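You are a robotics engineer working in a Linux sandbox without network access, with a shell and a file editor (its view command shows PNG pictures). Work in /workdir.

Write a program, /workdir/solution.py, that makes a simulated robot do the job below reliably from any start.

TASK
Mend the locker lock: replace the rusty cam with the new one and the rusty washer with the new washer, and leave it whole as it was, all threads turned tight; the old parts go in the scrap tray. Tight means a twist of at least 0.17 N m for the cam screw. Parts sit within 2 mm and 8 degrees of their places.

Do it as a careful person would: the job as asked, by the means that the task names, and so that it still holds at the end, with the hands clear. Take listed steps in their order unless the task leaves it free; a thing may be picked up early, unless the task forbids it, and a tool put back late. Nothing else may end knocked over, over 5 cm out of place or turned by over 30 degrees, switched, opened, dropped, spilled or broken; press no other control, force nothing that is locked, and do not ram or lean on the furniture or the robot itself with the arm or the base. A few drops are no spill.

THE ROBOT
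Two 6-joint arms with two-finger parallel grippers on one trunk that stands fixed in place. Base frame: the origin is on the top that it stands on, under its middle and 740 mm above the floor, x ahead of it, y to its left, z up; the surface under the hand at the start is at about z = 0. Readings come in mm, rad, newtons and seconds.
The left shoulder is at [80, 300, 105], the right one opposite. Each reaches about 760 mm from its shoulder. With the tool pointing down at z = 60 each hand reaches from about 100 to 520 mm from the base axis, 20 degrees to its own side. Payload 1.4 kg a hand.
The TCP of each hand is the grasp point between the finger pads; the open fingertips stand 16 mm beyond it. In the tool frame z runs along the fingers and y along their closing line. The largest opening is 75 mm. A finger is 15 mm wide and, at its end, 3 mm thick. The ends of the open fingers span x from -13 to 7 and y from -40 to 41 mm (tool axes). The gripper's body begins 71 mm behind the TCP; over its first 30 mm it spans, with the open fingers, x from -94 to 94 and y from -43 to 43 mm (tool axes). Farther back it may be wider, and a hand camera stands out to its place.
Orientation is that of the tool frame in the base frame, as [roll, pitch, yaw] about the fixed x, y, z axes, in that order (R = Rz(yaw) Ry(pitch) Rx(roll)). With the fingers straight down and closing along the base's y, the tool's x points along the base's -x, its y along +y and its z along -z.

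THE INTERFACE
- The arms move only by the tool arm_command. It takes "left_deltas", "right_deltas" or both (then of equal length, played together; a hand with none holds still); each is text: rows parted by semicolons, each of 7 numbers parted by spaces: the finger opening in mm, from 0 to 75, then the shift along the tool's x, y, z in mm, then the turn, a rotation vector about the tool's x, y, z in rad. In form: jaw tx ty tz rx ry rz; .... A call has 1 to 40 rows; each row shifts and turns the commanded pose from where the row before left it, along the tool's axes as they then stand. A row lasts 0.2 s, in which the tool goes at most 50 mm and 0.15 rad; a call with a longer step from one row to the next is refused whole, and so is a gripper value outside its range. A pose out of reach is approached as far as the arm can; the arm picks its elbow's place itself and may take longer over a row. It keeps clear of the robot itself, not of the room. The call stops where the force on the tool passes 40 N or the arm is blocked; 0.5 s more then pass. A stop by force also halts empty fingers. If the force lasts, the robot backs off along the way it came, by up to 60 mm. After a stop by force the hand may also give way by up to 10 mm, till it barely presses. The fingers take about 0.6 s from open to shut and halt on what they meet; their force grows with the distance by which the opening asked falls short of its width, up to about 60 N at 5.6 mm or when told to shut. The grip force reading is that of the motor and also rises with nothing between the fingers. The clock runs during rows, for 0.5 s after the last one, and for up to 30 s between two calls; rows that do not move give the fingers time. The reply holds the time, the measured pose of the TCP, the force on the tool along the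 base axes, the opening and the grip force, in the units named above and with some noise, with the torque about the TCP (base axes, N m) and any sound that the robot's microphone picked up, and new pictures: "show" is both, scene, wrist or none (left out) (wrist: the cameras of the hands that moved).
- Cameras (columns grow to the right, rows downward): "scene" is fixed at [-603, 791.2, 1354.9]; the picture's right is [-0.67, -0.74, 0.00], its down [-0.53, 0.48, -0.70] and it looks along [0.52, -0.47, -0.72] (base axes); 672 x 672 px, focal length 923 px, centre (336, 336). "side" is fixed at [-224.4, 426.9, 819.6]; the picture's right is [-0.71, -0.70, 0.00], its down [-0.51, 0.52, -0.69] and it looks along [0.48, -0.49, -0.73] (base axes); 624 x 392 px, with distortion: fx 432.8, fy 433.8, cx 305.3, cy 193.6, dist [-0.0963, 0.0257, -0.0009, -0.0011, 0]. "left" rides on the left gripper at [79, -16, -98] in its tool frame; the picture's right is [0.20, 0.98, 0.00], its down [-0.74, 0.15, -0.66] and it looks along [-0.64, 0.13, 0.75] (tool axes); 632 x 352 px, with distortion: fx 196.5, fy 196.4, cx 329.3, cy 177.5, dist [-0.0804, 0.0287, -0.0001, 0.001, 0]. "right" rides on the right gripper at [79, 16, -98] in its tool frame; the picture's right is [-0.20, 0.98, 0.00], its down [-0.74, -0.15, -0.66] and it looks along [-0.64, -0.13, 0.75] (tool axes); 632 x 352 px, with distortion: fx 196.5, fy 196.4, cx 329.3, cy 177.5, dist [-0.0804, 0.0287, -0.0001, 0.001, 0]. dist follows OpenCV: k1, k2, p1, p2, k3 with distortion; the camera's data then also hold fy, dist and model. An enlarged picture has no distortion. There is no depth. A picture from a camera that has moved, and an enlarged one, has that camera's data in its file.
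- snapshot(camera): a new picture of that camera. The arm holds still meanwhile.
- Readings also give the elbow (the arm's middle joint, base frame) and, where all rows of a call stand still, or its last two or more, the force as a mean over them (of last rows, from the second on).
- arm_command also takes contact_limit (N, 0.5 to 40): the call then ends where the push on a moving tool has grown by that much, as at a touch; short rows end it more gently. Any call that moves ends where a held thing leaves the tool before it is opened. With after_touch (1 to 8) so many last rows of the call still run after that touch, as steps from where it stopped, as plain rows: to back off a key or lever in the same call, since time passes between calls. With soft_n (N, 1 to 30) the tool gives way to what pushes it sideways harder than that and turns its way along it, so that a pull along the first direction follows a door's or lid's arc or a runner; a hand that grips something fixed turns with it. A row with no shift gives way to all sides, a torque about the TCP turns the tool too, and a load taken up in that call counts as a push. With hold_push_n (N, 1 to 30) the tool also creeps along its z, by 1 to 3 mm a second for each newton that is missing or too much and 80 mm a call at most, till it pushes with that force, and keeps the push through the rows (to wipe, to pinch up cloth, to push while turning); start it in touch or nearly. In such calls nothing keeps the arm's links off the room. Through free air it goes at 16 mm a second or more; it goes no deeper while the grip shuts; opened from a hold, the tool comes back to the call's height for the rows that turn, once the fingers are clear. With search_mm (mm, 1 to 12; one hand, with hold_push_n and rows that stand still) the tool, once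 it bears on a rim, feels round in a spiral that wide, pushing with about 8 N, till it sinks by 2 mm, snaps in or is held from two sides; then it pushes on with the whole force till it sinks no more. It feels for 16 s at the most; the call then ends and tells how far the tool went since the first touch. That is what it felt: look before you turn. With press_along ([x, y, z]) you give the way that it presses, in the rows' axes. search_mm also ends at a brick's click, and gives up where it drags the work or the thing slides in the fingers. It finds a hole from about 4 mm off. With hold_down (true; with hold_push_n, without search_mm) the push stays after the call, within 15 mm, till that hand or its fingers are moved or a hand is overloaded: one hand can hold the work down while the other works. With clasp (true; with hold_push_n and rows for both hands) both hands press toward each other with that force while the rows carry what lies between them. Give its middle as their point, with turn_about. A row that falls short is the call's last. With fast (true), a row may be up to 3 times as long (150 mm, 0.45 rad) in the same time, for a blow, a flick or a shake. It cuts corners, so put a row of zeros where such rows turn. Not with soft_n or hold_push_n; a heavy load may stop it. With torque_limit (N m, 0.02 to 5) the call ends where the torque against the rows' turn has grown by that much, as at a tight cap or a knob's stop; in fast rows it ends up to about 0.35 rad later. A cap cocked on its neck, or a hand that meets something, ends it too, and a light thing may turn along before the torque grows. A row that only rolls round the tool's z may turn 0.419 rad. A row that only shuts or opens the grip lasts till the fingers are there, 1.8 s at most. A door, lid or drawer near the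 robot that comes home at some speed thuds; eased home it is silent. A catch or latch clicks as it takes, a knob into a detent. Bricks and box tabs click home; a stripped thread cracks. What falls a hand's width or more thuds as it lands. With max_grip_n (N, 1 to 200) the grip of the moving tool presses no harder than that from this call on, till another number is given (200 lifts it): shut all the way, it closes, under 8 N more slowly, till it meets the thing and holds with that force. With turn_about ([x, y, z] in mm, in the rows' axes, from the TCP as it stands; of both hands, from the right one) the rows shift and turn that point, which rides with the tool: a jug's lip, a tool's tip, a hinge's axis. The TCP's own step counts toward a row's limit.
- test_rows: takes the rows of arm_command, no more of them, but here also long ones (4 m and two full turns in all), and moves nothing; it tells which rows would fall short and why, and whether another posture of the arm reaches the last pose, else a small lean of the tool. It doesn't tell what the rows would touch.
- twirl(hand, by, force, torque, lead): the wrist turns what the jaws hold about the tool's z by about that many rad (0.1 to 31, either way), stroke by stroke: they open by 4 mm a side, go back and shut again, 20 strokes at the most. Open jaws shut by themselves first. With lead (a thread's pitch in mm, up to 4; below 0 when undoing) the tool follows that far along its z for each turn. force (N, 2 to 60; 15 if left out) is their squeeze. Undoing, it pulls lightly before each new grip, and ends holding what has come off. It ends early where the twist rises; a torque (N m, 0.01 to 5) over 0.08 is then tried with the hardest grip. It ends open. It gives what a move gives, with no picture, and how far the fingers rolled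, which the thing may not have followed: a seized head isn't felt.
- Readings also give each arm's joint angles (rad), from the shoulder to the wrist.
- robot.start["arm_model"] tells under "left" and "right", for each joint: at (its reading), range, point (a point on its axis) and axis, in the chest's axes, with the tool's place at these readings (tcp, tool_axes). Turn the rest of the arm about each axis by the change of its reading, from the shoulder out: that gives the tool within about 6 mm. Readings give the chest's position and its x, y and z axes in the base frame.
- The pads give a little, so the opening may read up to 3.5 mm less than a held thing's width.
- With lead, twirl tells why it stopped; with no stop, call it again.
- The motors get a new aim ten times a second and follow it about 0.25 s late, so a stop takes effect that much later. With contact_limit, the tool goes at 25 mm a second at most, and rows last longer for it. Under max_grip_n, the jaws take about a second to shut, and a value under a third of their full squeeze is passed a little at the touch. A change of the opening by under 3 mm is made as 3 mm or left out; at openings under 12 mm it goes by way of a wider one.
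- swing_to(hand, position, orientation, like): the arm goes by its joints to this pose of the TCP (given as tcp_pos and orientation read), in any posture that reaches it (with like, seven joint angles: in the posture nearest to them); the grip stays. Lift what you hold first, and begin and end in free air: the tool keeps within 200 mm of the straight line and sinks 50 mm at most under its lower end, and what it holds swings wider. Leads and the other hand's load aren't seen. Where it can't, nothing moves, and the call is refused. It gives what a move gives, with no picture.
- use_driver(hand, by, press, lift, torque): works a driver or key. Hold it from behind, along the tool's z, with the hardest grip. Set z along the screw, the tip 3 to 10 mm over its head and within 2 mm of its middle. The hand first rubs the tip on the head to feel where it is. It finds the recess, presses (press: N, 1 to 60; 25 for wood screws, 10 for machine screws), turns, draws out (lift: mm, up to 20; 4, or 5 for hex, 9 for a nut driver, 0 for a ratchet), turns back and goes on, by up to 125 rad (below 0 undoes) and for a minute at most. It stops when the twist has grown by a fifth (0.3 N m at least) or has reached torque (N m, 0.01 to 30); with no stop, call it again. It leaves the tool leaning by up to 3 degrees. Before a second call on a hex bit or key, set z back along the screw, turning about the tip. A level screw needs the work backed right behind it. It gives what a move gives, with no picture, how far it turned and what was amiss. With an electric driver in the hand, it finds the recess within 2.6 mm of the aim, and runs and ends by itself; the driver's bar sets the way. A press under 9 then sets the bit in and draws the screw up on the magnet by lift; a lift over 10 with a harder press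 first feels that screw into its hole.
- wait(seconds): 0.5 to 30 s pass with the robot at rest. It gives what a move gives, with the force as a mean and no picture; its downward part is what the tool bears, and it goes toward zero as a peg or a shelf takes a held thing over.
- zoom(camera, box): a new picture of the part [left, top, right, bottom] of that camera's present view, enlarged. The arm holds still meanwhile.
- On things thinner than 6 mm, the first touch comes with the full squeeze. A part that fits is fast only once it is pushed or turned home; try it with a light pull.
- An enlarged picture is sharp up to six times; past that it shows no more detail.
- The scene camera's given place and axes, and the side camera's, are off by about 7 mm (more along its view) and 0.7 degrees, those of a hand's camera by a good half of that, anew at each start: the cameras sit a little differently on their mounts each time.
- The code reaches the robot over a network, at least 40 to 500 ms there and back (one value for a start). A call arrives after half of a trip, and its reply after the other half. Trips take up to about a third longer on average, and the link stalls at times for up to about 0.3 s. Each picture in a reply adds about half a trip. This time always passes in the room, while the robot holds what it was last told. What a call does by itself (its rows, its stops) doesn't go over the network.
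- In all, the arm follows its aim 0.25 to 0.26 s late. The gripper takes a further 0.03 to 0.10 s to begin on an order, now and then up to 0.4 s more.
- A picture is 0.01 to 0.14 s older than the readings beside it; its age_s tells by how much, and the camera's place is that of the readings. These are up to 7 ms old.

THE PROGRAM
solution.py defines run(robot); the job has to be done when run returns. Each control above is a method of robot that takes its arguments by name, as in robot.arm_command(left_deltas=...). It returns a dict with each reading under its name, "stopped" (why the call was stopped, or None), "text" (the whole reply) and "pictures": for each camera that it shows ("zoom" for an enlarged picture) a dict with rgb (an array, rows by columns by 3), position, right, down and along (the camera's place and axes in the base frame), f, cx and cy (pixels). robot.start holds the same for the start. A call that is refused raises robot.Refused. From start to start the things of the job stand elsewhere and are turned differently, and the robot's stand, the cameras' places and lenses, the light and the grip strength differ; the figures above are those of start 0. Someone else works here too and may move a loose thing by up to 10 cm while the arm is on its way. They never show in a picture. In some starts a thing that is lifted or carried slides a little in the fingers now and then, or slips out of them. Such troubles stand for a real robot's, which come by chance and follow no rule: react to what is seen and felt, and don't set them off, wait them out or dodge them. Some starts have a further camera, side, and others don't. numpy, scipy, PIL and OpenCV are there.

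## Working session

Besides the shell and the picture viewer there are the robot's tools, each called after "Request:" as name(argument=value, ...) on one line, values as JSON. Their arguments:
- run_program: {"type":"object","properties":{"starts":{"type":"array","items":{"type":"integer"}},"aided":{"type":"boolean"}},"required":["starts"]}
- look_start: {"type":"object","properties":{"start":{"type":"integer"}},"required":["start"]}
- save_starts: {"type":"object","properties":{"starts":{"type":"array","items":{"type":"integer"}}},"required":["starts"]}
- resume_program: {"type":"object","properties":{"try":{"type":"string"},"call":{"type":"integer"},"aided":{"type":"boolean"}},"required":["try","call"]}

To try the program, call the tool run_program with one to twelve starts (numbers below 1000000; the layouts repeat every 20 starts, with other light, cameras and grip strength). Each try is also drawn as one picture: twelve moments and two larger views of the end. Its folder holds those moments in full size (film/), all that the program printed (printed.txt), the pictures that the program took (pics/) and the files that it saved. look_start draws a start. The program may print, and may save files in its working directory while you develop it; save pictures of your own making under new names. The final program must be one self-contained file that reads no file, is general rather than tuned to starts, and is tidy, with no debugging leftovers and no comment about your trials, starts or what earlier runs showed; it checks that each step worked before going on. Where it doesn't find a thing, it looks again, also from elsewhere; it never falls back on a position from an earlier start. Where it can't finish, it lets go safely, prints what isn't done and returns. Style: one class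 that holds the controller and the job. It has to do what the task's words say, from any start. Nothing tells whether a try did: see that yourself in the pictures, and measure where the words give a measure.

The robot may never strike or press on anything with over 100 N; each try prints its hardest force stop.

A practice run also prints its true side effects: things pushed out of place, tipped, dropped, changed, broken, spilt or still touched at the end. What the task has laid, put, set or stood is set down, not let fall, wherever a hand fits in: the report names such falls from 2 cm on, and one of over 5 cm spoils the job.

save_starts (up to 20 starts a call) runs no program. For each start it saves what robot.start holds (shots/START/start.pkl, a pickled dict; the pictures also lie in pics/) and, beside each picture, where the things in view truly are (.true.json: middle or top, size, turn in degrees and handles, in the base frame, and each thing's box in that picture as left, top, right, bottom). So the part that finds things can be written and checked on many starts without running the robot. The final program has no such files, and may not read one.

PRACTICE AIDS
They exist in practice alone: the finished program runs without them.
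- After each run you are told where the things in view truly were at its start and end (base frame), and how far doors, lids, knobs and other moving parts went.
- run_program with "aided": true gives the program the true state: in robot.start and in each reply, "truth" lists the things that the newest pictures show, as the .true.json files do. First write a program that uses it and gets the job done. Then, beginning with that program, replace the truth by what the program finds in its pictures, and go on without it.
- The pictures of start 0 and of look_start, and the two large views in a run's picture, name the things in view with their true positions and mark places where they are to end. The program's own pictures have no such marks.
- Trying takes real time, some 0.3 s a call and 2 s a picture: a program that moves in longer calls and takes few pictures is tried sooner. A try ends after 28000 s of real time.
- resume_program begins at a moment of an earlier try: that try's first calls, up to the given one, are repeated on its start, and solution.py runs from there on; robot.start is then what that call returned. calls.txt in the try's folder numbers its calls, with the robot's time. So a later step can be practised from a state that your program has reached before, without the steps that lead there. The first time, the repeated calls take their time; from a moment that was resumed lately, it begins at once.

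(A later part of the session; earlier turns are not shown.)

View /workdir/pics/a.png

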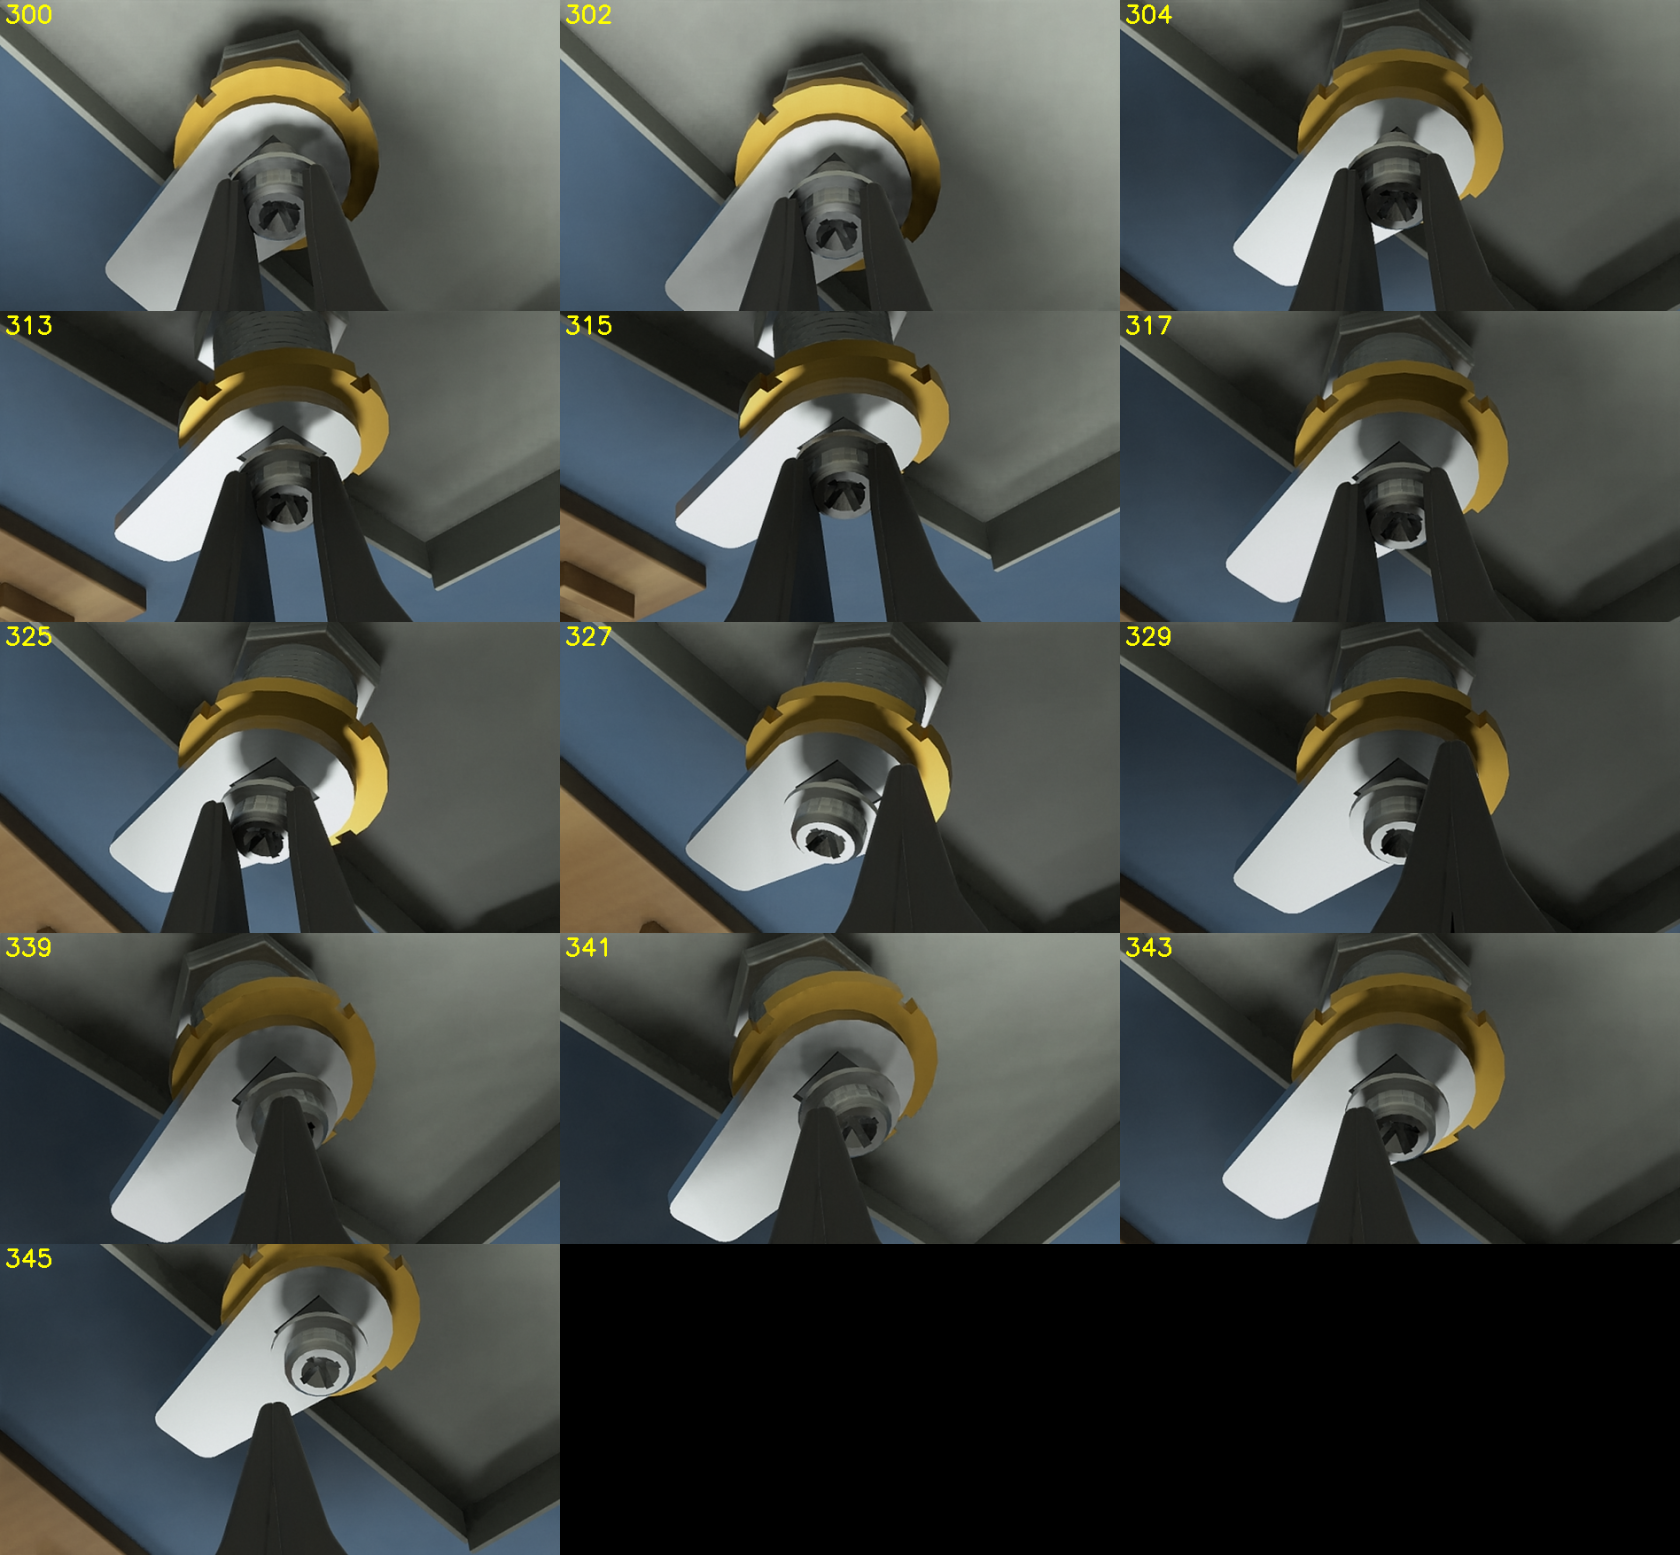

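```bash
cd /workdir && ls && wc -l src/*.py && cat src/10_geometry.py src/20_shapes.py
```

```text
__pycache__
build.sh
core.py
pics
runs
shots
solution.py
src
start0
tools
   79 src/10_geometry.py
  126 src/20_shapes.py
  185 src/30_vision.py
  218 src/50_controller.py
   87 src/60_sight.py
  114 src/70_screw.py
  172 src/75_parts.py
   74 src/78_seat.py
   15 src/90_job.py
 1070 total
"""Mend the locker lock: swap its cam and washer for new ones and tighten the screw again.

Lengths are in mm, poses are 4 x 4 matrices in the base frame. A part's own frame lies in the middle
of its hole on the top face, with z up and x along the cam's tongue. The arms' readings are only
locally true, so each thing is measured with the camera of the hand that is about to touch it.
"""
from itertools import product
from types import SimpleNamespace as Record

import cv2
import numpy as np
from scipy.spatial.transform import Rotation

# ------------------------------------------------------------------------------------- geometry


def rotation(vector):
    return cv2.Rodrigues(np.asarray(vector, float).reshape(3, 1))[0]


def rotvec(matrix):
    return Rotation.from_matrix(matrix[:3, :3]).as_rotvec()


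def frame(turn=np.eye(3), place=(0, 0, 0)):
    pose = np.eye(4)
    pose[:3, :3], pose[:3, 3] = turn, place
    return pose


def inverse(pose):
    return frame(pose[:3, :3].T, -pose[:3, :3].T @ pose[:3, 3])


def shift(x=0, y=0, z=0):
    return frame(place=(x, y, z))


def spin(x=0, y=0, z=0):
    """A turn by a rotation vector in degrees."""
    return frame(rotation(np.radians([x, y, z])))


def apply(pose, points):
    return np.asarray(points, float) @ pose[:3, :3].T + pose[:3, 3]


def blend(start, end, share):
    step = inverse(start) @ end
    return start @ frame(rotation(rotvec(step) * share), step[:3, 3] * share)


def yaw_of(pose):
    return np.degrees(np.arctan2(pose[1, 0], pose[0, 0]))


def tilt_of(pose):
    return np.degrees(np.arccos(min(1, abs(pose[2, 2]))))


def level(pose):
    return shift(*pose[:3, 3]) @ spin(z=yaw_of(pose))


def wrap(degrees, period=360):
    return (degrees + period / 2) % period - period / 2


def reaching(heading, lean=0):
    """The tool pose that has the fingertips' lowest edge at the origin.

    The hand faces along the heading, with its camera behind it, and points that way by the lean.
    """
    contact = 1.4 + np.clip(lean / 6, -4, 4)
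    corner = 7 if lean > 0 else -4.2
    rise = (corner - contact) * np.sin(np.radians(lean))
    return shift(z=rise) @ spin(z=heading) @ spin(y=180 - lean) @ shift(-contact, 0, -16)


# --------------------------------------------------------------------------------------- shapes


def arc(radius, first=0, last=360, centre=(0, 0)):
    angles = np.radians(np.linspace(first, last, max(4, int(abs(last - first) / 7.5)) + 1))
    return np.c_[np.cos(angles), np.sin(angles)] * radius + centre


def rectangle(length, width, centre=(0, 0)):
    return np.array([[-1, -1], [1, -1], [1, 1], [-1, 1], [-1, -1]]) * (length / 2, width / 2) + centre


def prism(outline, *heights):
    return np.vstack([np.c_[outline, np.full(len(outline), z)] for z in heights])


def edges(corners, step=.8, underside=False):
    """Samples along a line of points: place, direction, and whether only a facing wall shows it."""
    rows, corners = [], np.asarray(corners, float)
    for a, b in zip(corners[:-1], corners[1:]):
        length = np.linalg.norm(b - a)
        count = max(1, round(length / step))
        if length > 1e-6:
            rows += [[*(a + (b - a) * (k + .5) / count), *(b - a) / length, underside]
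                     for k in range(count)]
    return np.array(rows)


def plate(outlines, top, bottom, step=.8):
    return np.vstack([edges(prism(outline, z), step, z == bottom)
                      for z in (top, bottom) for outline in outlines])


def washer_outline():
    quarter = np.vstack([[[14.5, -1.5], [14.5, 1.5]], arc(15.96, 5.4, 84.6)])
    return np.vstack([quarter @ spin(z=90 * k)[:2, :2].T for k in range(4)] + [quarter[:1]])


def cam_outline():
    return np.vstack([arc(12, 80, 280), arc(3, -80, 0, (30, -4)), arc(3, 0, 80, (30, 4)),
                      arc(12, 80, 280)[:1]])


def fingertips(opening):
    """The fingers' edges that a hand's camera sees, in the tool's axes, from the fingers' end."""
    rows = []
    for side in (1, -1):
        inner = opening / 2 + .1
        for a, b, step in (((4.5, 0, 16), (-3, 0, 16), .7), ((-5.6, 0, 14.5), (-18.5, 0, 0), 1.5),
                           ((6.7, 1.2, 15.3), (6.7, 2.1, 15.3), .15), ((7, 3.18, 13), (7.1, 5.73, -2), 1)):
            rows.append(edges((np.array([a, b]) + (0, inner, -16)) * (1, side, 1), step))
    return Record(edges=np.vstack(rows), size=35)


def finger_solids(opening):
    """Convex pieces of the two fingers, in the tool frame."""
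    sections = [(16, -4.5, 3), (-10, -28, 7.5), (-58, -70, 28)]
    return [np.array([(x, side * (opening / 2 + y), z) for z, front, thick in pair
                      for x in (front, 7.2) for y in (0, thick)])
            for side in (1, -1) for pair in (sections[:2], sections[1:])]


def hand_points(opening):
    """Points on the fingers and on the gripper's body, in the tool frame."""
    fingers = [(solid[:4] + (solid[4:8] - solid[:4]) * share) * (1, side, 1)
               for solid in finger_solids(opening)[:2] for side in (1, -1)
               for share in np.linspace(0, 1, 9)]
    fingers += [(ring + ring[::-1]) / 2 for ring in fingers]
    return np.vstack(fingers + [list(product(np.linspace(-94, 100, 9), (-46, 0, 46), (-71, -120)))])


HOLE = rectangle(9.6, 9.6)[::-1]
WASHER_OUTLINE, CAM_OUTLINE = washer_outline(), cam_outline()
PITCH = 1.
BLOCK_AT, RAILS_AT = (0, -33), [(x, 25.5) for x in (-51.5, -29.5, 15.5, 49)]

# A shape has edges, points on its face that show its colour, a size and a period of symmetry.
# A grip is a heading, an offset along x, the width between the fingers, and a cost.
WASHER = Record(edges=plate([WASHER_OUTLINE, HOLE], 0, -3), outline=WASHER_OUTLINE, size=32,
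                period=90, face=arc(10)[::4],
                grips=[(heading, 0, 32, .5 if heading % 90 else 0) for heading in range(0, 360, 15)])
CAM = Record(edges=plate([CAM_OUTLINE, HOLE], 0, -3), outline=CAM_OUTLINE, size=40, period=360,
             face=np.vstack([arc(9.5)[::6], rectangle(12, 7, (21, 0))]),
             grips=[(0, 0, 24, 0), (180, 0, 24, 0), (90, 10.5, 45, 4), (270, 10.5, 45, 4)])
STACK = Record(edges=np.vstack([plate([CAM_OUTLINE], 0, -3), plate([WASHER_OUTLINE], -3, -6)]),
               solids=[prism(CAM_OUTLINE, 0, -3)], size=42, period=360,
               face=np.vstack([arc(11)[::6], rectangle(12, 7, (21, 0))]))
SCREW = Record(edges=np.vstack([plate([arc(7.5)], 1, 0), edges(prism(arc(4.5), 5)),
                                *[edges(prism(arc(5.5), z), underside=True) for z in (1, 3.8)]]),
               solids=[prism(arc(5.5), 1, 4.4)], size=20, period=360,
               hull=np.vstack([prism(arc(7.5), 0, 1), prism(arc(5.2), 5), prism(arc(2.5), -10)]))
BORE = Record(edges=edges(prism(arc(2.5), -.2), .3), size=8)
SPINDLE = np.vstack([BORE.edges, edges(prism(rectangle(9, 9), -.2))])
BARE_LOCK = Record(edges=np.vstack([SPINDLE, edges(prism(arc(9), -6))]), size=20,
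                   solids=[prism(rectangle(9, 9), -.2, -5.9)])
LOCK_WITH_WASHER = Record(edges=np.vstack([SPINDLE, plate([WASHER_OUTLINE], -3, -6)]), size=32)
OPEN_LOCK = Record(edges=np.vstack([SPINDLE, STACK.edges]), solids=STACK.solids, size=42)
LOOSE_SCREW = Record(edges=np.vstack([SCREW.edges, edges(prism(arc(2.25), -10), .3, underside=True)]),
                     solids=SCREW.solids + [prism(arc(7.5), 0, 1)], size=20)
TRAY = Record(edges=edges(prism(rectangle(130, 110), 0), 4), size=150, period=180,
              face=np.vstack([rectangle(100, 80), rectangle(50, 40)]))
BOARD = Record(edges=np.vstack([plate([rectangle(140, 100)], 0, -8, 4),
                                edges(prism(rectangle(28, 22, BLOCK_AT), 12), 3),
                                edges(prism(arc(3.5, centre=BLOCK_AT)[::3], 12), 2),
                                *[edges(prism(rectangle(5, 26, at), 8), 4) for at in RAILS_AT[:2]]]),
               size=100, period=360, face=np.vstack([rectangle(120, 80), rectangle(60, 30)]))

# Obstacles: the middle of the top, length, width and corner radius, in the frame of a thing.
MAST = [((0, 0, 55), 0, 0, 50), ((0, 0, 105), 0, 0, 33), ((0, 0, 900), 0, 0, 25)]
DOOR = [((-106, -21, -12), 248, 198, 0), ((-128, -21, -12), 170, 238, 0)]
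FITTINGS = [((0, 0, 0), 140, 100, 0), ((*BLOCK_AT, 18), 28, 22, 0),
            *[((*at, 8), 5, 26, 0) for at in RAILS_AT]]
SPARE_CAM = [((10.5, 0, 0), 45, 24, 0)]

# A colour is a tint and its spread.
BRASS, STEEL, RUST = (.24, .88, .14, .3), (.01, .07, .12, .17), (.45, .33, .14, .18)
WOOD, RED = (.19, .36, .14, .18), (1, .1, .35, .25)

# The things to be found: shape, colour, and the heights at which the top face may lie.
THINGS = {
    "lock": (STACK, RUST, (60,)), "tray": (TRAY, RED, (30,)), "board": (BOARD, WOOD, (8,)),
    "new washer": (WASHER, BRASS, (6, 40)), "new cam": (CAM, STEEL, (4, 19, 40)),
    "rusty washer": (WASHER, RUST, (6, 40)), "rusty cam": (CAM, RUST, (6, 40)),
}
```

```bash
cd /workdir && cat src/30_vision.py src/50_controller.py
```

```text
# --------------------------------------------------------------------------------------- vision


def camera_pose(picture):
    axes = np.c_[picture["right"], picture["down"], picture["along"]]
    return frame(Rotation.from_matrix(axes).as_matrix(), picture["position"])


def make_view(picture, pose):
    """A picture with its camera. Its screens are pixel tests for what stands in front."""
    image = cv2.GaussianBlur(picture["rgb"].astype(np.float32), (0, 0), .8)
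    return Record(image=image, pose=pose, focal=picture["f"], screens=[],
                  centre=np.array([picture["cx"], picture["cy"]]))


def project(view, points):
    local = apply(inverse(view.pose), points)
    return view.centre + view.focal * local[..., :2] / np.maximum(local[..., 2:], 1)


def in_picture(view, pixels, border=3):
    return ((pixels > border) & (pixels < np.array(view.image.shape[1::-1]) - border)).all(-1)


def sample(image, pixels):
    grid = np.clip(pixels - .5, -9, 9999).astype(np.float32).reshape(len(pixels), -1, 2)
    values = cv2.remap(image, grid, None, cv2.INTER_LINEAR, borderMode=cv2.BORDER_REPLICATE)
    return values.reshape(pixels.shape[:-1] + image.shape[2:])


def silhouette(view, points, grow=2.5):
    """A test for whether pixels lie within the convex outline of these points."""
    hull = cv2.convexHull(project(view, points).astype(np.float32))[:, 0]
    sides = np.roll(hull, -1, 0) - hull
    normals = sides[:, ::-1] * (1, -1) / (np.linalg.norm(sides, axis=1)[:, None] + 1e-9)
    return lambda pixels: (pixels @ normals.T - (hull * normals).sum(1) < grow).all(-1)


def plate_screen(view, pose, outline):
    """A test for whether pixels are covered by a plate with a square hole."""
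    body = silhouette(view, apply(pose, prism(outline, 0, -3)))
    top, bottom = (silhouette(view, apply(pose, prism(HOLE, z)), -2.5) for z in (0, -3))
    return lambda pixels: body(pixels) & ~(top(pixels) & bottom(pixels))


def shown_edges(view, shape, pose):
    """The edges of a shape that the camera can see."""
    rows = shape.edges
    sight = apply(inverse(pose), view.pose[:3, 3]) - rows[:, :3]
    sight /= np.linalg.norm(sight, axis=1)[:, None]
    shown = (rows[:, 6] == 0) | (rows[:, 4] * sight[:, 0] - rows[:, 3] * sight[:, 1] > .12)
    pixels = project(view, apply(pose, rows[:, :3]))
    for solid in getattr(shape, "solids", ()):
        below = rows[:, 2] < solid[:, 2].min() + .01
        shown &= ~(below & silhouette(view, apply(pose, solid), -.5)(pixels))
    return rows[shown & unscreened(view, pixels)]


def find_edges(view, points, directions, reach):
    """For each edge point: its normal in the picture, the way to the picture's edge, and a weight."""
    pixels = project(view, points)
    along = project(view, points + directions * .1) - pixels
    along /= np.linalg.norm(along, axis=1)[:, None] + 1e-9
    normals = along[:, ::-1] * (1, -1)
    steps = np.arange(-int(2 * reach) - 4, int(2 * reach) + 5) / 2
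    grid = (pixels[:, None, None] + steps[:, None, None] * normals[:, None, None]
            + np.array([-1.5, 0, 1.5])[:, None] * along[:, None, None])
    profile = sample(view.image, grid).mean(2)
    slope = np.linalg.norm(profile[:, 4:] - profile[:, :-4], axis=2)
    slope *= 5 / np.sqrt(profile.mean((1, 2)) + 10)[:, None]
    steps, middle = steps[3:-3], slope[:, 1:-1]
    peaks = (middle >= slope[:, :-2]) & (middle >= slope[:, 2:])
    best = (peaks * middle / (middle + 6) * np.exp(-(steps / reach) ** 2)).argmax(1)
    each = np.arange(len(best))
    a, b, c = (slope[each, best + k] for k in range(3))
    offsets = steps[best] + np.clip((a - c) / np.minimum(a - 2 * b + c, -1e-6), -2, 2) / 4
    return normals, offsets, peaks[each, best] * b ** 2 / (b ** 2 + 9)


def fit(view, shape, pose, slack=(8, 8, 8, 6, 6, 8), reach=1.8):
    """Pull a shape's edges onto the picture's. The slack (mm, degrees) ties it to the first pose."""
    prior, stiffness = pose, np.diag(1 / np.r_[slack[:3], np.radians(slack[3:])] ** 2)
    scale = view.focal / np.linalg.norm(pose[:3, 3] - view.pose[:3, 3])
    for span in np.geomspace(max(3, reach * scale), 2.5, 9):
        rows = shown_edges(view, shape, pose)
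        if len(rows) < 8:
            return Record(pose=pose, score=0., share=0.)
        points = apply(pose, rows[:, :3])
        normals, offsets, weights = find_edges(view, points, rows[:, 3:6] @ pose[:3, :3].T, span)
        local = apply(inverse(view.pose), points)
        pull = np.c_[normals, -(normals * local[:, :2]).sum(1) / local[:, 2]] * view.focal / local[:, 2:]
        pull = pull @ view.pose[:3, :3].T @ pose[:3, :3]
        jacobian = np.c_[pull, np.cross(rows[:, :3], pull)]
        back, step = inverse(pose) @ prior, np.zeros(6)
        for width in np.array([.6, .4, .3, .25]) * span:
            trust = weights / (1 + ((offsets - jacobian @ step) / width) ** 2) ** 2 / max(1, span / 3) ** 2
            step = np.linalg.solve(jacobian.T @ (jacobian * trust[:, None]) + stiffness,
                                   jacobian.T @ (trust * offsets)
                                   + stiffness @ np.r_[back[:3, 3], rotvec(back)])
        pose = pose @ frame(rotation(step[3:]), step[:3])
    agreement = weights * np.exp(-.5 * (offsets - jacobian @ step) ** 2)
    return Record(pose=pose, score=agreement.mean(), share=len(rows) / len(shape.edges))


def tint(rgb):
    """How much redder than green and how much greener than blue, whatever the brightness."""
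    logs = np.log(rgb + 12)
    return logs[..., :2] - logs[..., 1:]


def likeness(rgb, colour):
    """From 0 to 1, how well pixels agree with a colour: its tint and the spread of that."""
    return np.exp(-.5 * (((tint(rgb) - colour[:2]) / colour[2:]) ** 2).sum(-1) ** 2).astype(np.float32)


def unscreened(view, pixels):
    seen = in_picture(view, pixels)
    for screen in view.screens:
        seen &= ~screen(pixels)
    return seen


def edge_maps(view, plane, scale, cells, colour):
    """The picture laid onto a plane: how strong its edges are in eight directions, then its colour."""
    native = view.focal / np.linalg.norm(plane[:3, 3] - view.pose[:3, 3])
    image = cv2.GaussianBlur(view.image, (0, 0), max(.3, .5 * native / scale))
    axis = np.arange(-cells, cells + 1) / scale
    pixels = project(view, apply(plane, np.dstack([*np.meshgrid(axis, axis), np.zeros((len(axis),) * 2)])))
    seen, top = unscreened(view, pixels), cv2.GaussianBlur(sample(image, pixels), (0, 0), .8)
    dx, dy = (cv2.Sobel(np.log(top + 12), cv2.CV_32F, k, 1 - k) / 8 for k in (1, 0))
    slopes = [np.linalg.norm(dx * float(np.cos(a)) + dy * float(np.sin(a)), axis=2)
              for a in np.arange(8) * np.pi / 8]
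    slopes = [np.maximum(slopes[k] - .7 * slopes[k - 4], 0) for k in range(8)]
    maps = [np.where(seen, slope / (slope + .05), np.float32(.2)) for slope in slopes]
    return maps + [np.where(seen, likeness(top, colour), np.float32(.4))] if colour else maps


def candidates(view, shape, colour, around, radius, yaws=(0,), heights=(0,)):
    """Scores and poses, best first, where a shape shows in planes parallel to that of a given pose."""
    scale = min(44 / shape.size, 1.2 * view.focal / np.linalg.norm(around[:3, 3] - view.pose[:3, 3]))
    rows = shape.edges[shape.edges[:, 6] == 0]
    rows = rows[::max(1, len(rows) // 70)]
    pad = int((np.linalg.norm(rows[:, :2], axis=1) + 2 * np.abs(rows[:, 2])).max() * scale) + 2
    free, found = int(radius * scale), []

    def gather(maps, points, layers):
        cells = np.clip(np.round(points * scale), -pad, pad).astype(int) + pad
        return sum(maps[k][y:y + 2 * free + 1, x:x + 2 * free + 1]
                   for (x, y), k in zip(cells, layers)) / len(cells)

    for height in heights:
        plane = around @ shift(z=height)
        maps = edge_maps(view, plane, scale, free + pad, colour)
        eye = apply(inverse(plane), view.pose[:3, 3])
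        for yaw in yaws:
            ends = apply(spin(z=yaw), [rows[:, :3], rows[:, :3] + rows[:, 3:6]]) - eye
            points, ahead = eye[:2] - ends[..., :2] * eye[2] / ends[..., 2:]
            across = np.arctan2(*(ahead - points).T[::-1]) * 8 / np.pi + 4
            score = gather(maps, points, np.round(across).astype(int) % 8)
            if colour:
                score *= .25 + gather(maps, shape.face @ spin(z=yaw)[:2, :2].T, [8] * len(shape.face))
            y, x = np.unravel_index(score.argmax(), score.shape)
            found.append((score[y, x], plane @ shift((x - free) / scale, (y - free) / scale) @ spin(z=yaw)))
    return sorted(found, key=lambda each: -each[0])


def measure(view, shape, starts, colour=None, least=.55, **options):
    """The best fit of a shape from several first poses, or None if the shape isn't there."""
    best = max((fit(view, shape, pose, **options) for pose in starts), key=lambda each: each.score)
    if best.score < least or best.share < .25:
        return None
    if colour:
        pixels = project(view, apply(best.pose, prism(shape.face, 0)))
        seen = unscreened(view, pixels)
        if not seen.any() or likeness(sample(view.image, pixels)[seen], colour).mean() < .35:
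            return None
    return best.pose


def search(view, shape, guess, radius, colour=None, yaws=(-6, 0, 6), heights=(-5, 0, 5), **options):
    """The pose of a shape within a radius of a guess, or None."""
    starts = [pose for _, pose in candidates(view, shape, colour, guess, radius, yaws, heights)[:4]]
    return measure(view, shape, starts, colour, reach=shape.size / 18, **options)


# ------------------------------------------------------------------------------------ the robot

JOINTS = [0, 1, 3, 4, 5, 6]
DEAD_BAND = np.array([8, 25, 17, 19, 19, 13]) * 1e-3  # rad that a joint may rest off its command
BREAKAWAY = np.array([[10, 30, 20, 19, 18, 12], [10, 22, 20, 19, 18, 12]]) * 1e-3
JOINT_SETS = np.array(list(product([0, 1], repeat=6))[1:], float)
TRAVEL_HEIGHT = 130
HOVER = 30  # height over a grip from which it is looked at
GRIP_DEPTH = 2.5  # how far the fingertips reach below a plate's top face
HEAD_GRIP = 1.7  # height of the fingertips over the underside of the screw's flange
SEATING_TILT = 8
LEANS = (0, 5, 10, 15, 20, 25, 30, -10)
PARKING_COST = 12
NEW_PARTS = ("new washer", "new cam")
STROKE = 105  # degrees that the hand turns to either side of the arm's direction
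VIEWPOINTS = [(200, 190, 10), (300, 200, 0), (240, 110, 60),  # x, y and heading toward the middle
              (300, 330, -20), (170, 100, 30), (340, 80, 30), (230, 300, 90), (200, 380, -30)]


class Unfinished(Exception):
    """A step that could not be done."""


class LockRepair:
    def __init__(self, robot):
        self.robot = robot
        self.left, self.right = self.hands = [self.make_hand(name) for name in ("left", "right")]
        self.read(robot.start)
        for hand in self.hands:
            self.forget_aim(hand)
            hand.stated_mount = inverse(hand.pose) @ camera_pose(robot.start["pictures"][hand.name])
            hand.mount = hand.stated_mount
        self.places, self.ring, self.scrapped = {}, {}, []

    # -- kinematics

    def make_hand(self, name):
        start = self.robot.start
        model, picture = start["arm_model"][name], start["pictures"][name]
        chest = np.array(start["chest position"])
        axes = np.array(model["axis"])[JOINTS]
        tool = Rotation.from_matrix(np.array(model["tool_axes"]).T).as_matrix()
        return Record(
            name=name, side=1 if name == "left" else -1, jaw=75, held=None, lock=None,
            rest=np.array(model["at"])[JOINTS], limits=np.array(model["range"])[JOINTS],
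            points=np.array(model["point"])[JOINTS] + chest,
            axes=axes / np.linalg.norm(axes, axis=1)[:, None],
            tool=frame(tool, model["tcp"] + chest), breakaway=BREAKAWAY.copy(),
            focal=picture["f"], centre=np.array([picture["cx"], picture["cy"]]),
            size=np.array(picture["rgb"].shape[1::-1]))

    @staticmethod
    def forward(hand, joints):
        """The tool's pose and Jacobian at these joint angles."""
        pose, axes, points = np.eye(4), [], []
        for axis, point, angle in zip(hand.axes, hand.points, joints - hand.rest):
            axes.append(pose[:3, :3] @ axis)
            points.append(apply(pose, point))
            turn = rotation(axis * angle)
            pose = pose @ frame(turn, point - turn @ point)
        pose = pose @ hand.tool
        return pose, np.vstack([np.cross(axes, pose[:3, 3] - points).T, np.transpose(axes)])

    @staticmethod
    def miss(pose, goal):
        return np.r_[goal[:3, 3] - pose[:3, 3], rotvec(goal @ inverse(pose))]

    def solve(self, hand, goal, seed=None, margin=.04):
        """Joint angles for a pose, or None if it is out of reach."""
        if seed is None:
            bearing = self.bearing(hand, goal[:3, 3])
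            seed = np.r_[np.radians(bearing), .4, 1.5, 1.1, np.pi / 2,
                         np.radians(wrap(bearing - yaw_of(goal) - 180))]
        joints, weight = np.array(seed, float), np.array([1, 1, 1, 200, 200, 200])
        for _ in range(16):
            pose, jacobian = self.forward(hand, joints)
            error, jacobian = self.miss(pose, goal) * weight, jacobian * weight[:, None]
            if np.abs(error).max() < .002:
                room = np.minimum(joints - hand.limits[:, 0], hand.limits[:, 1] - joints)
                return joints if room.min() > margin else None
            damping = np.eye(6) * (1 + np.linalg.norm(error))
            step = np.linalg.solve(jacobian.T @ jacobian + damping, jacobian.T @ error)
            joints += step * min(1, .3 / np.abs(step).max())
        return None

    @staticmethod
    def bearing(hand, point):
        x, y = point[:2] - hand.points[0, :2]
        return np.degrees(np.arctan2(y, x))

    # -- motion

    def read(self, reply):
        for hand in self.hands:
            turn = Rotation.from_euler("xyz", reply[hand.name + "_orientation"]).as_matrix()
            hand.pose = frame(turn, reply[hand.name + "_tcp_pos"])
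            coarse = np.array(reply[hand.name + "_joint angles"])[JOINTS]
            exact = self.solve(hand, hand.pose, coarse, margin=-1)
            hand.joints = coarse if exact is None else exact
            hand.width = reply[hand.name + "_gripper_width"]
        return reply

    def forget_aim(self, hand):
        hand.aim, hand.command = hand.joints, hand.pose

    def stations(self, hand, start, end):
        """The fewest tool poses between two sets of joint angles such that each step fits a row."""
        count = int(np.abs(end - start).max() / .145) + 1
        while True:
            poses = [self.forward(hand, joints)[0] for joints in np.linspace(start, end, count + 1)]
            steps = [self.miss(a, b) for a, b in zip(poses, poses[1:])]
            if all(np.linalg.norm(s[:3]) < 30 and np.linalg.norm(s[3:]) < .145 for s in steps):
                return poses[1:]
            count += 1

    @staticmethod
    def row(hand, pose):
        """The row that takes the command to a pose, rounded as the robot does, so no error adds up."""
        step = inverse(hand.command) @ pose
        move, turn = step[:3, 3].round(1), np.radians(np.degrees(rotvec(step)).round(2))
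        hand.command = hand.command @ frame(rotation(turn), move)
        return " ".join(f"{x:.6f}" for x in (hand.jaw, *move, *turn))

    def play(self, hand, path, jaw=None, **limits):
        """Run through joint angles, a row or more for each. Tells why it was stopped, if it was."""
        if jaw is not None:
            hand.jaw = jaw
        rows = []
        for joints in np.clip(path, hand.limits[:, 0] + .002, hand.limits[:, 1] - .002):
            rows += [self.row(hand, pose) for pose in self.stations(hand, hand.aim, joints)]
            hand.aim = joints
        for first in range(0, len(rows), 40):
            limits[hand.name + "_deltas"] = ";".join(rows[first:first + 40])
            stopped = self.read(self.robot.arm_command(**limits))["stopped"]
            if stopped:
                self.forget_aim(hand)
                return stopped
        return None

    def line(self, hand, goal, step=20, start=None):
        """Joint angles along the straight way to a pose."""
        joints = hand.aim if start is None else start
        pose, path = self.forward(hand, joints)[0], []
        whole = self.miss(pose, goal)
        count = int(max(np.linalg.norm(whole[:3]) / step, np.linalg.norm(whole[3:]) / .14)) + 1
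        for k in range(1, count + 1):
            joints = self.solve(hand, blend(pose, goal, k / count), joints, margin=-.03)
            if joints is None:
                raise Unfinished(f"a place is out of the {hand.name} arm's reach")
            path.append(joints)
        return path

    @staticmethod
    def shake(joints):
        """A dying shake about these joint angles, which leaves friction nothing to hold."""
        swing = DEAD_BAND * [1, 1, -1, 1, 1, 1]
        sizes = np.linspace(1.5, .9, 8) * np.resize([1, -1], 8)
        return [joints + swing * size for size in np.repeat(sizes, 2)] + [joints]

    def glide(self, hand, goal, **options):
        path = self.line(hand, goal)
        return self.play(hand, path + self.shake(path[-1]), **options)

    def overhead(self, hand, pose, margin=.04):
        """Joint angles at travel height over a pose, drawn in as far as the reach demands."""
        inward = spin(z=self.bearing(hand, pose[:3, 3]))[:3, 0] * -1
        for back in range(0, 70, 10):
            lifted = shift(*inward * back) @ shift(z=max(0, TRAVEL_HEIGHT - pose[2, 3])) @ pose
            joints = self.solve(hand, lifted, margin=margin)
            if joints is not None:
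                return joints
        return None

    def travel(self, hand, goal, settle=True, **options):
        """Go up, across and down to a pose."""
        up, across = self.overhead(hand, hand.command, -.03), self.overhead(hand, goal)
        if up is None or across is None:
            raise Unfinished(f"the {hand.name} arm finds no way to a place")
        path = self.line(hand, self.forward(hand, up)[0]) + [across]
        path += self.line(hand, goal, start=across)
        return self.play(hand, path + (self.shake(path[-1]) if settle else []), **options)

    def trim(self, hand, goal, tolerance=(.4, .4, .4, 1), tries=12, learn=True):
        """Nudge single joints past their friction until the tool is within mm and degrees."""
        weight = 1 / np.r_[tolerance[:3], np.radians([tolerance[3]] * 3)]
        for _ in range(tries):
            error = self.miss(hand.pose, goal) * weight
            if np.abs(error).max() < 1:
                return True
            self.nudge(hand, self.best_nudge(hand, error, weight), learn)
        return np.abs(self.miss(hand.pose, goal) * weight).max() < 1

    def best_nudge(self, hand, error, weight):
        """The joint steps that promise the least error, given that each step scatters."""
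        jacobian = self.forward(hand, hand.joints)[1] * weight[:, None]
        effect = (jacobian ** 2).sum(0)
        choices = []
        for used in JOINT_SETS:
            part = jacobian * used
            step = np.linalg.solve(part.T @ part + np.diag(effect * .04), part.T @ error)
            scatter = effect @ (used * .0005 ** 2 + .04 * step ** 2)
            choices.append((((error - part @ step) ** 2).sum() + scatter, step))
        step = min(choices, key=lambda choice: choice[0])[1]
        return step * min(1, .03 / np.abs(step).max())

    def nudge(self, hand, step, learn=True):
        before, entry = hand.joints, ((step > 0).astype(int), np.arange(6))
        size = np.abs(step)
        kick = np.sign(step) * (hand.breakaway[entry] + np.minimum(size / .7, size + .003))
        self.play(hand, [before + kick, before + kick, before + step])
        if learn:
            short = (size - (hand.joints - before) * np.sign(step)) * (size > 0) * (size < .008)
            hand.breakaway[entry] += np.clip(.5 * short, -.003, .002)
            hand.breakaway = np.clip(hand.breakaway, .4 * BREAKAWAY, 1.6 * BREAKAWAY)

    def set_jaw(self, hand, opening, **options):
        self.play(hand, [hand.aim], jaw=opening, **options)
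```

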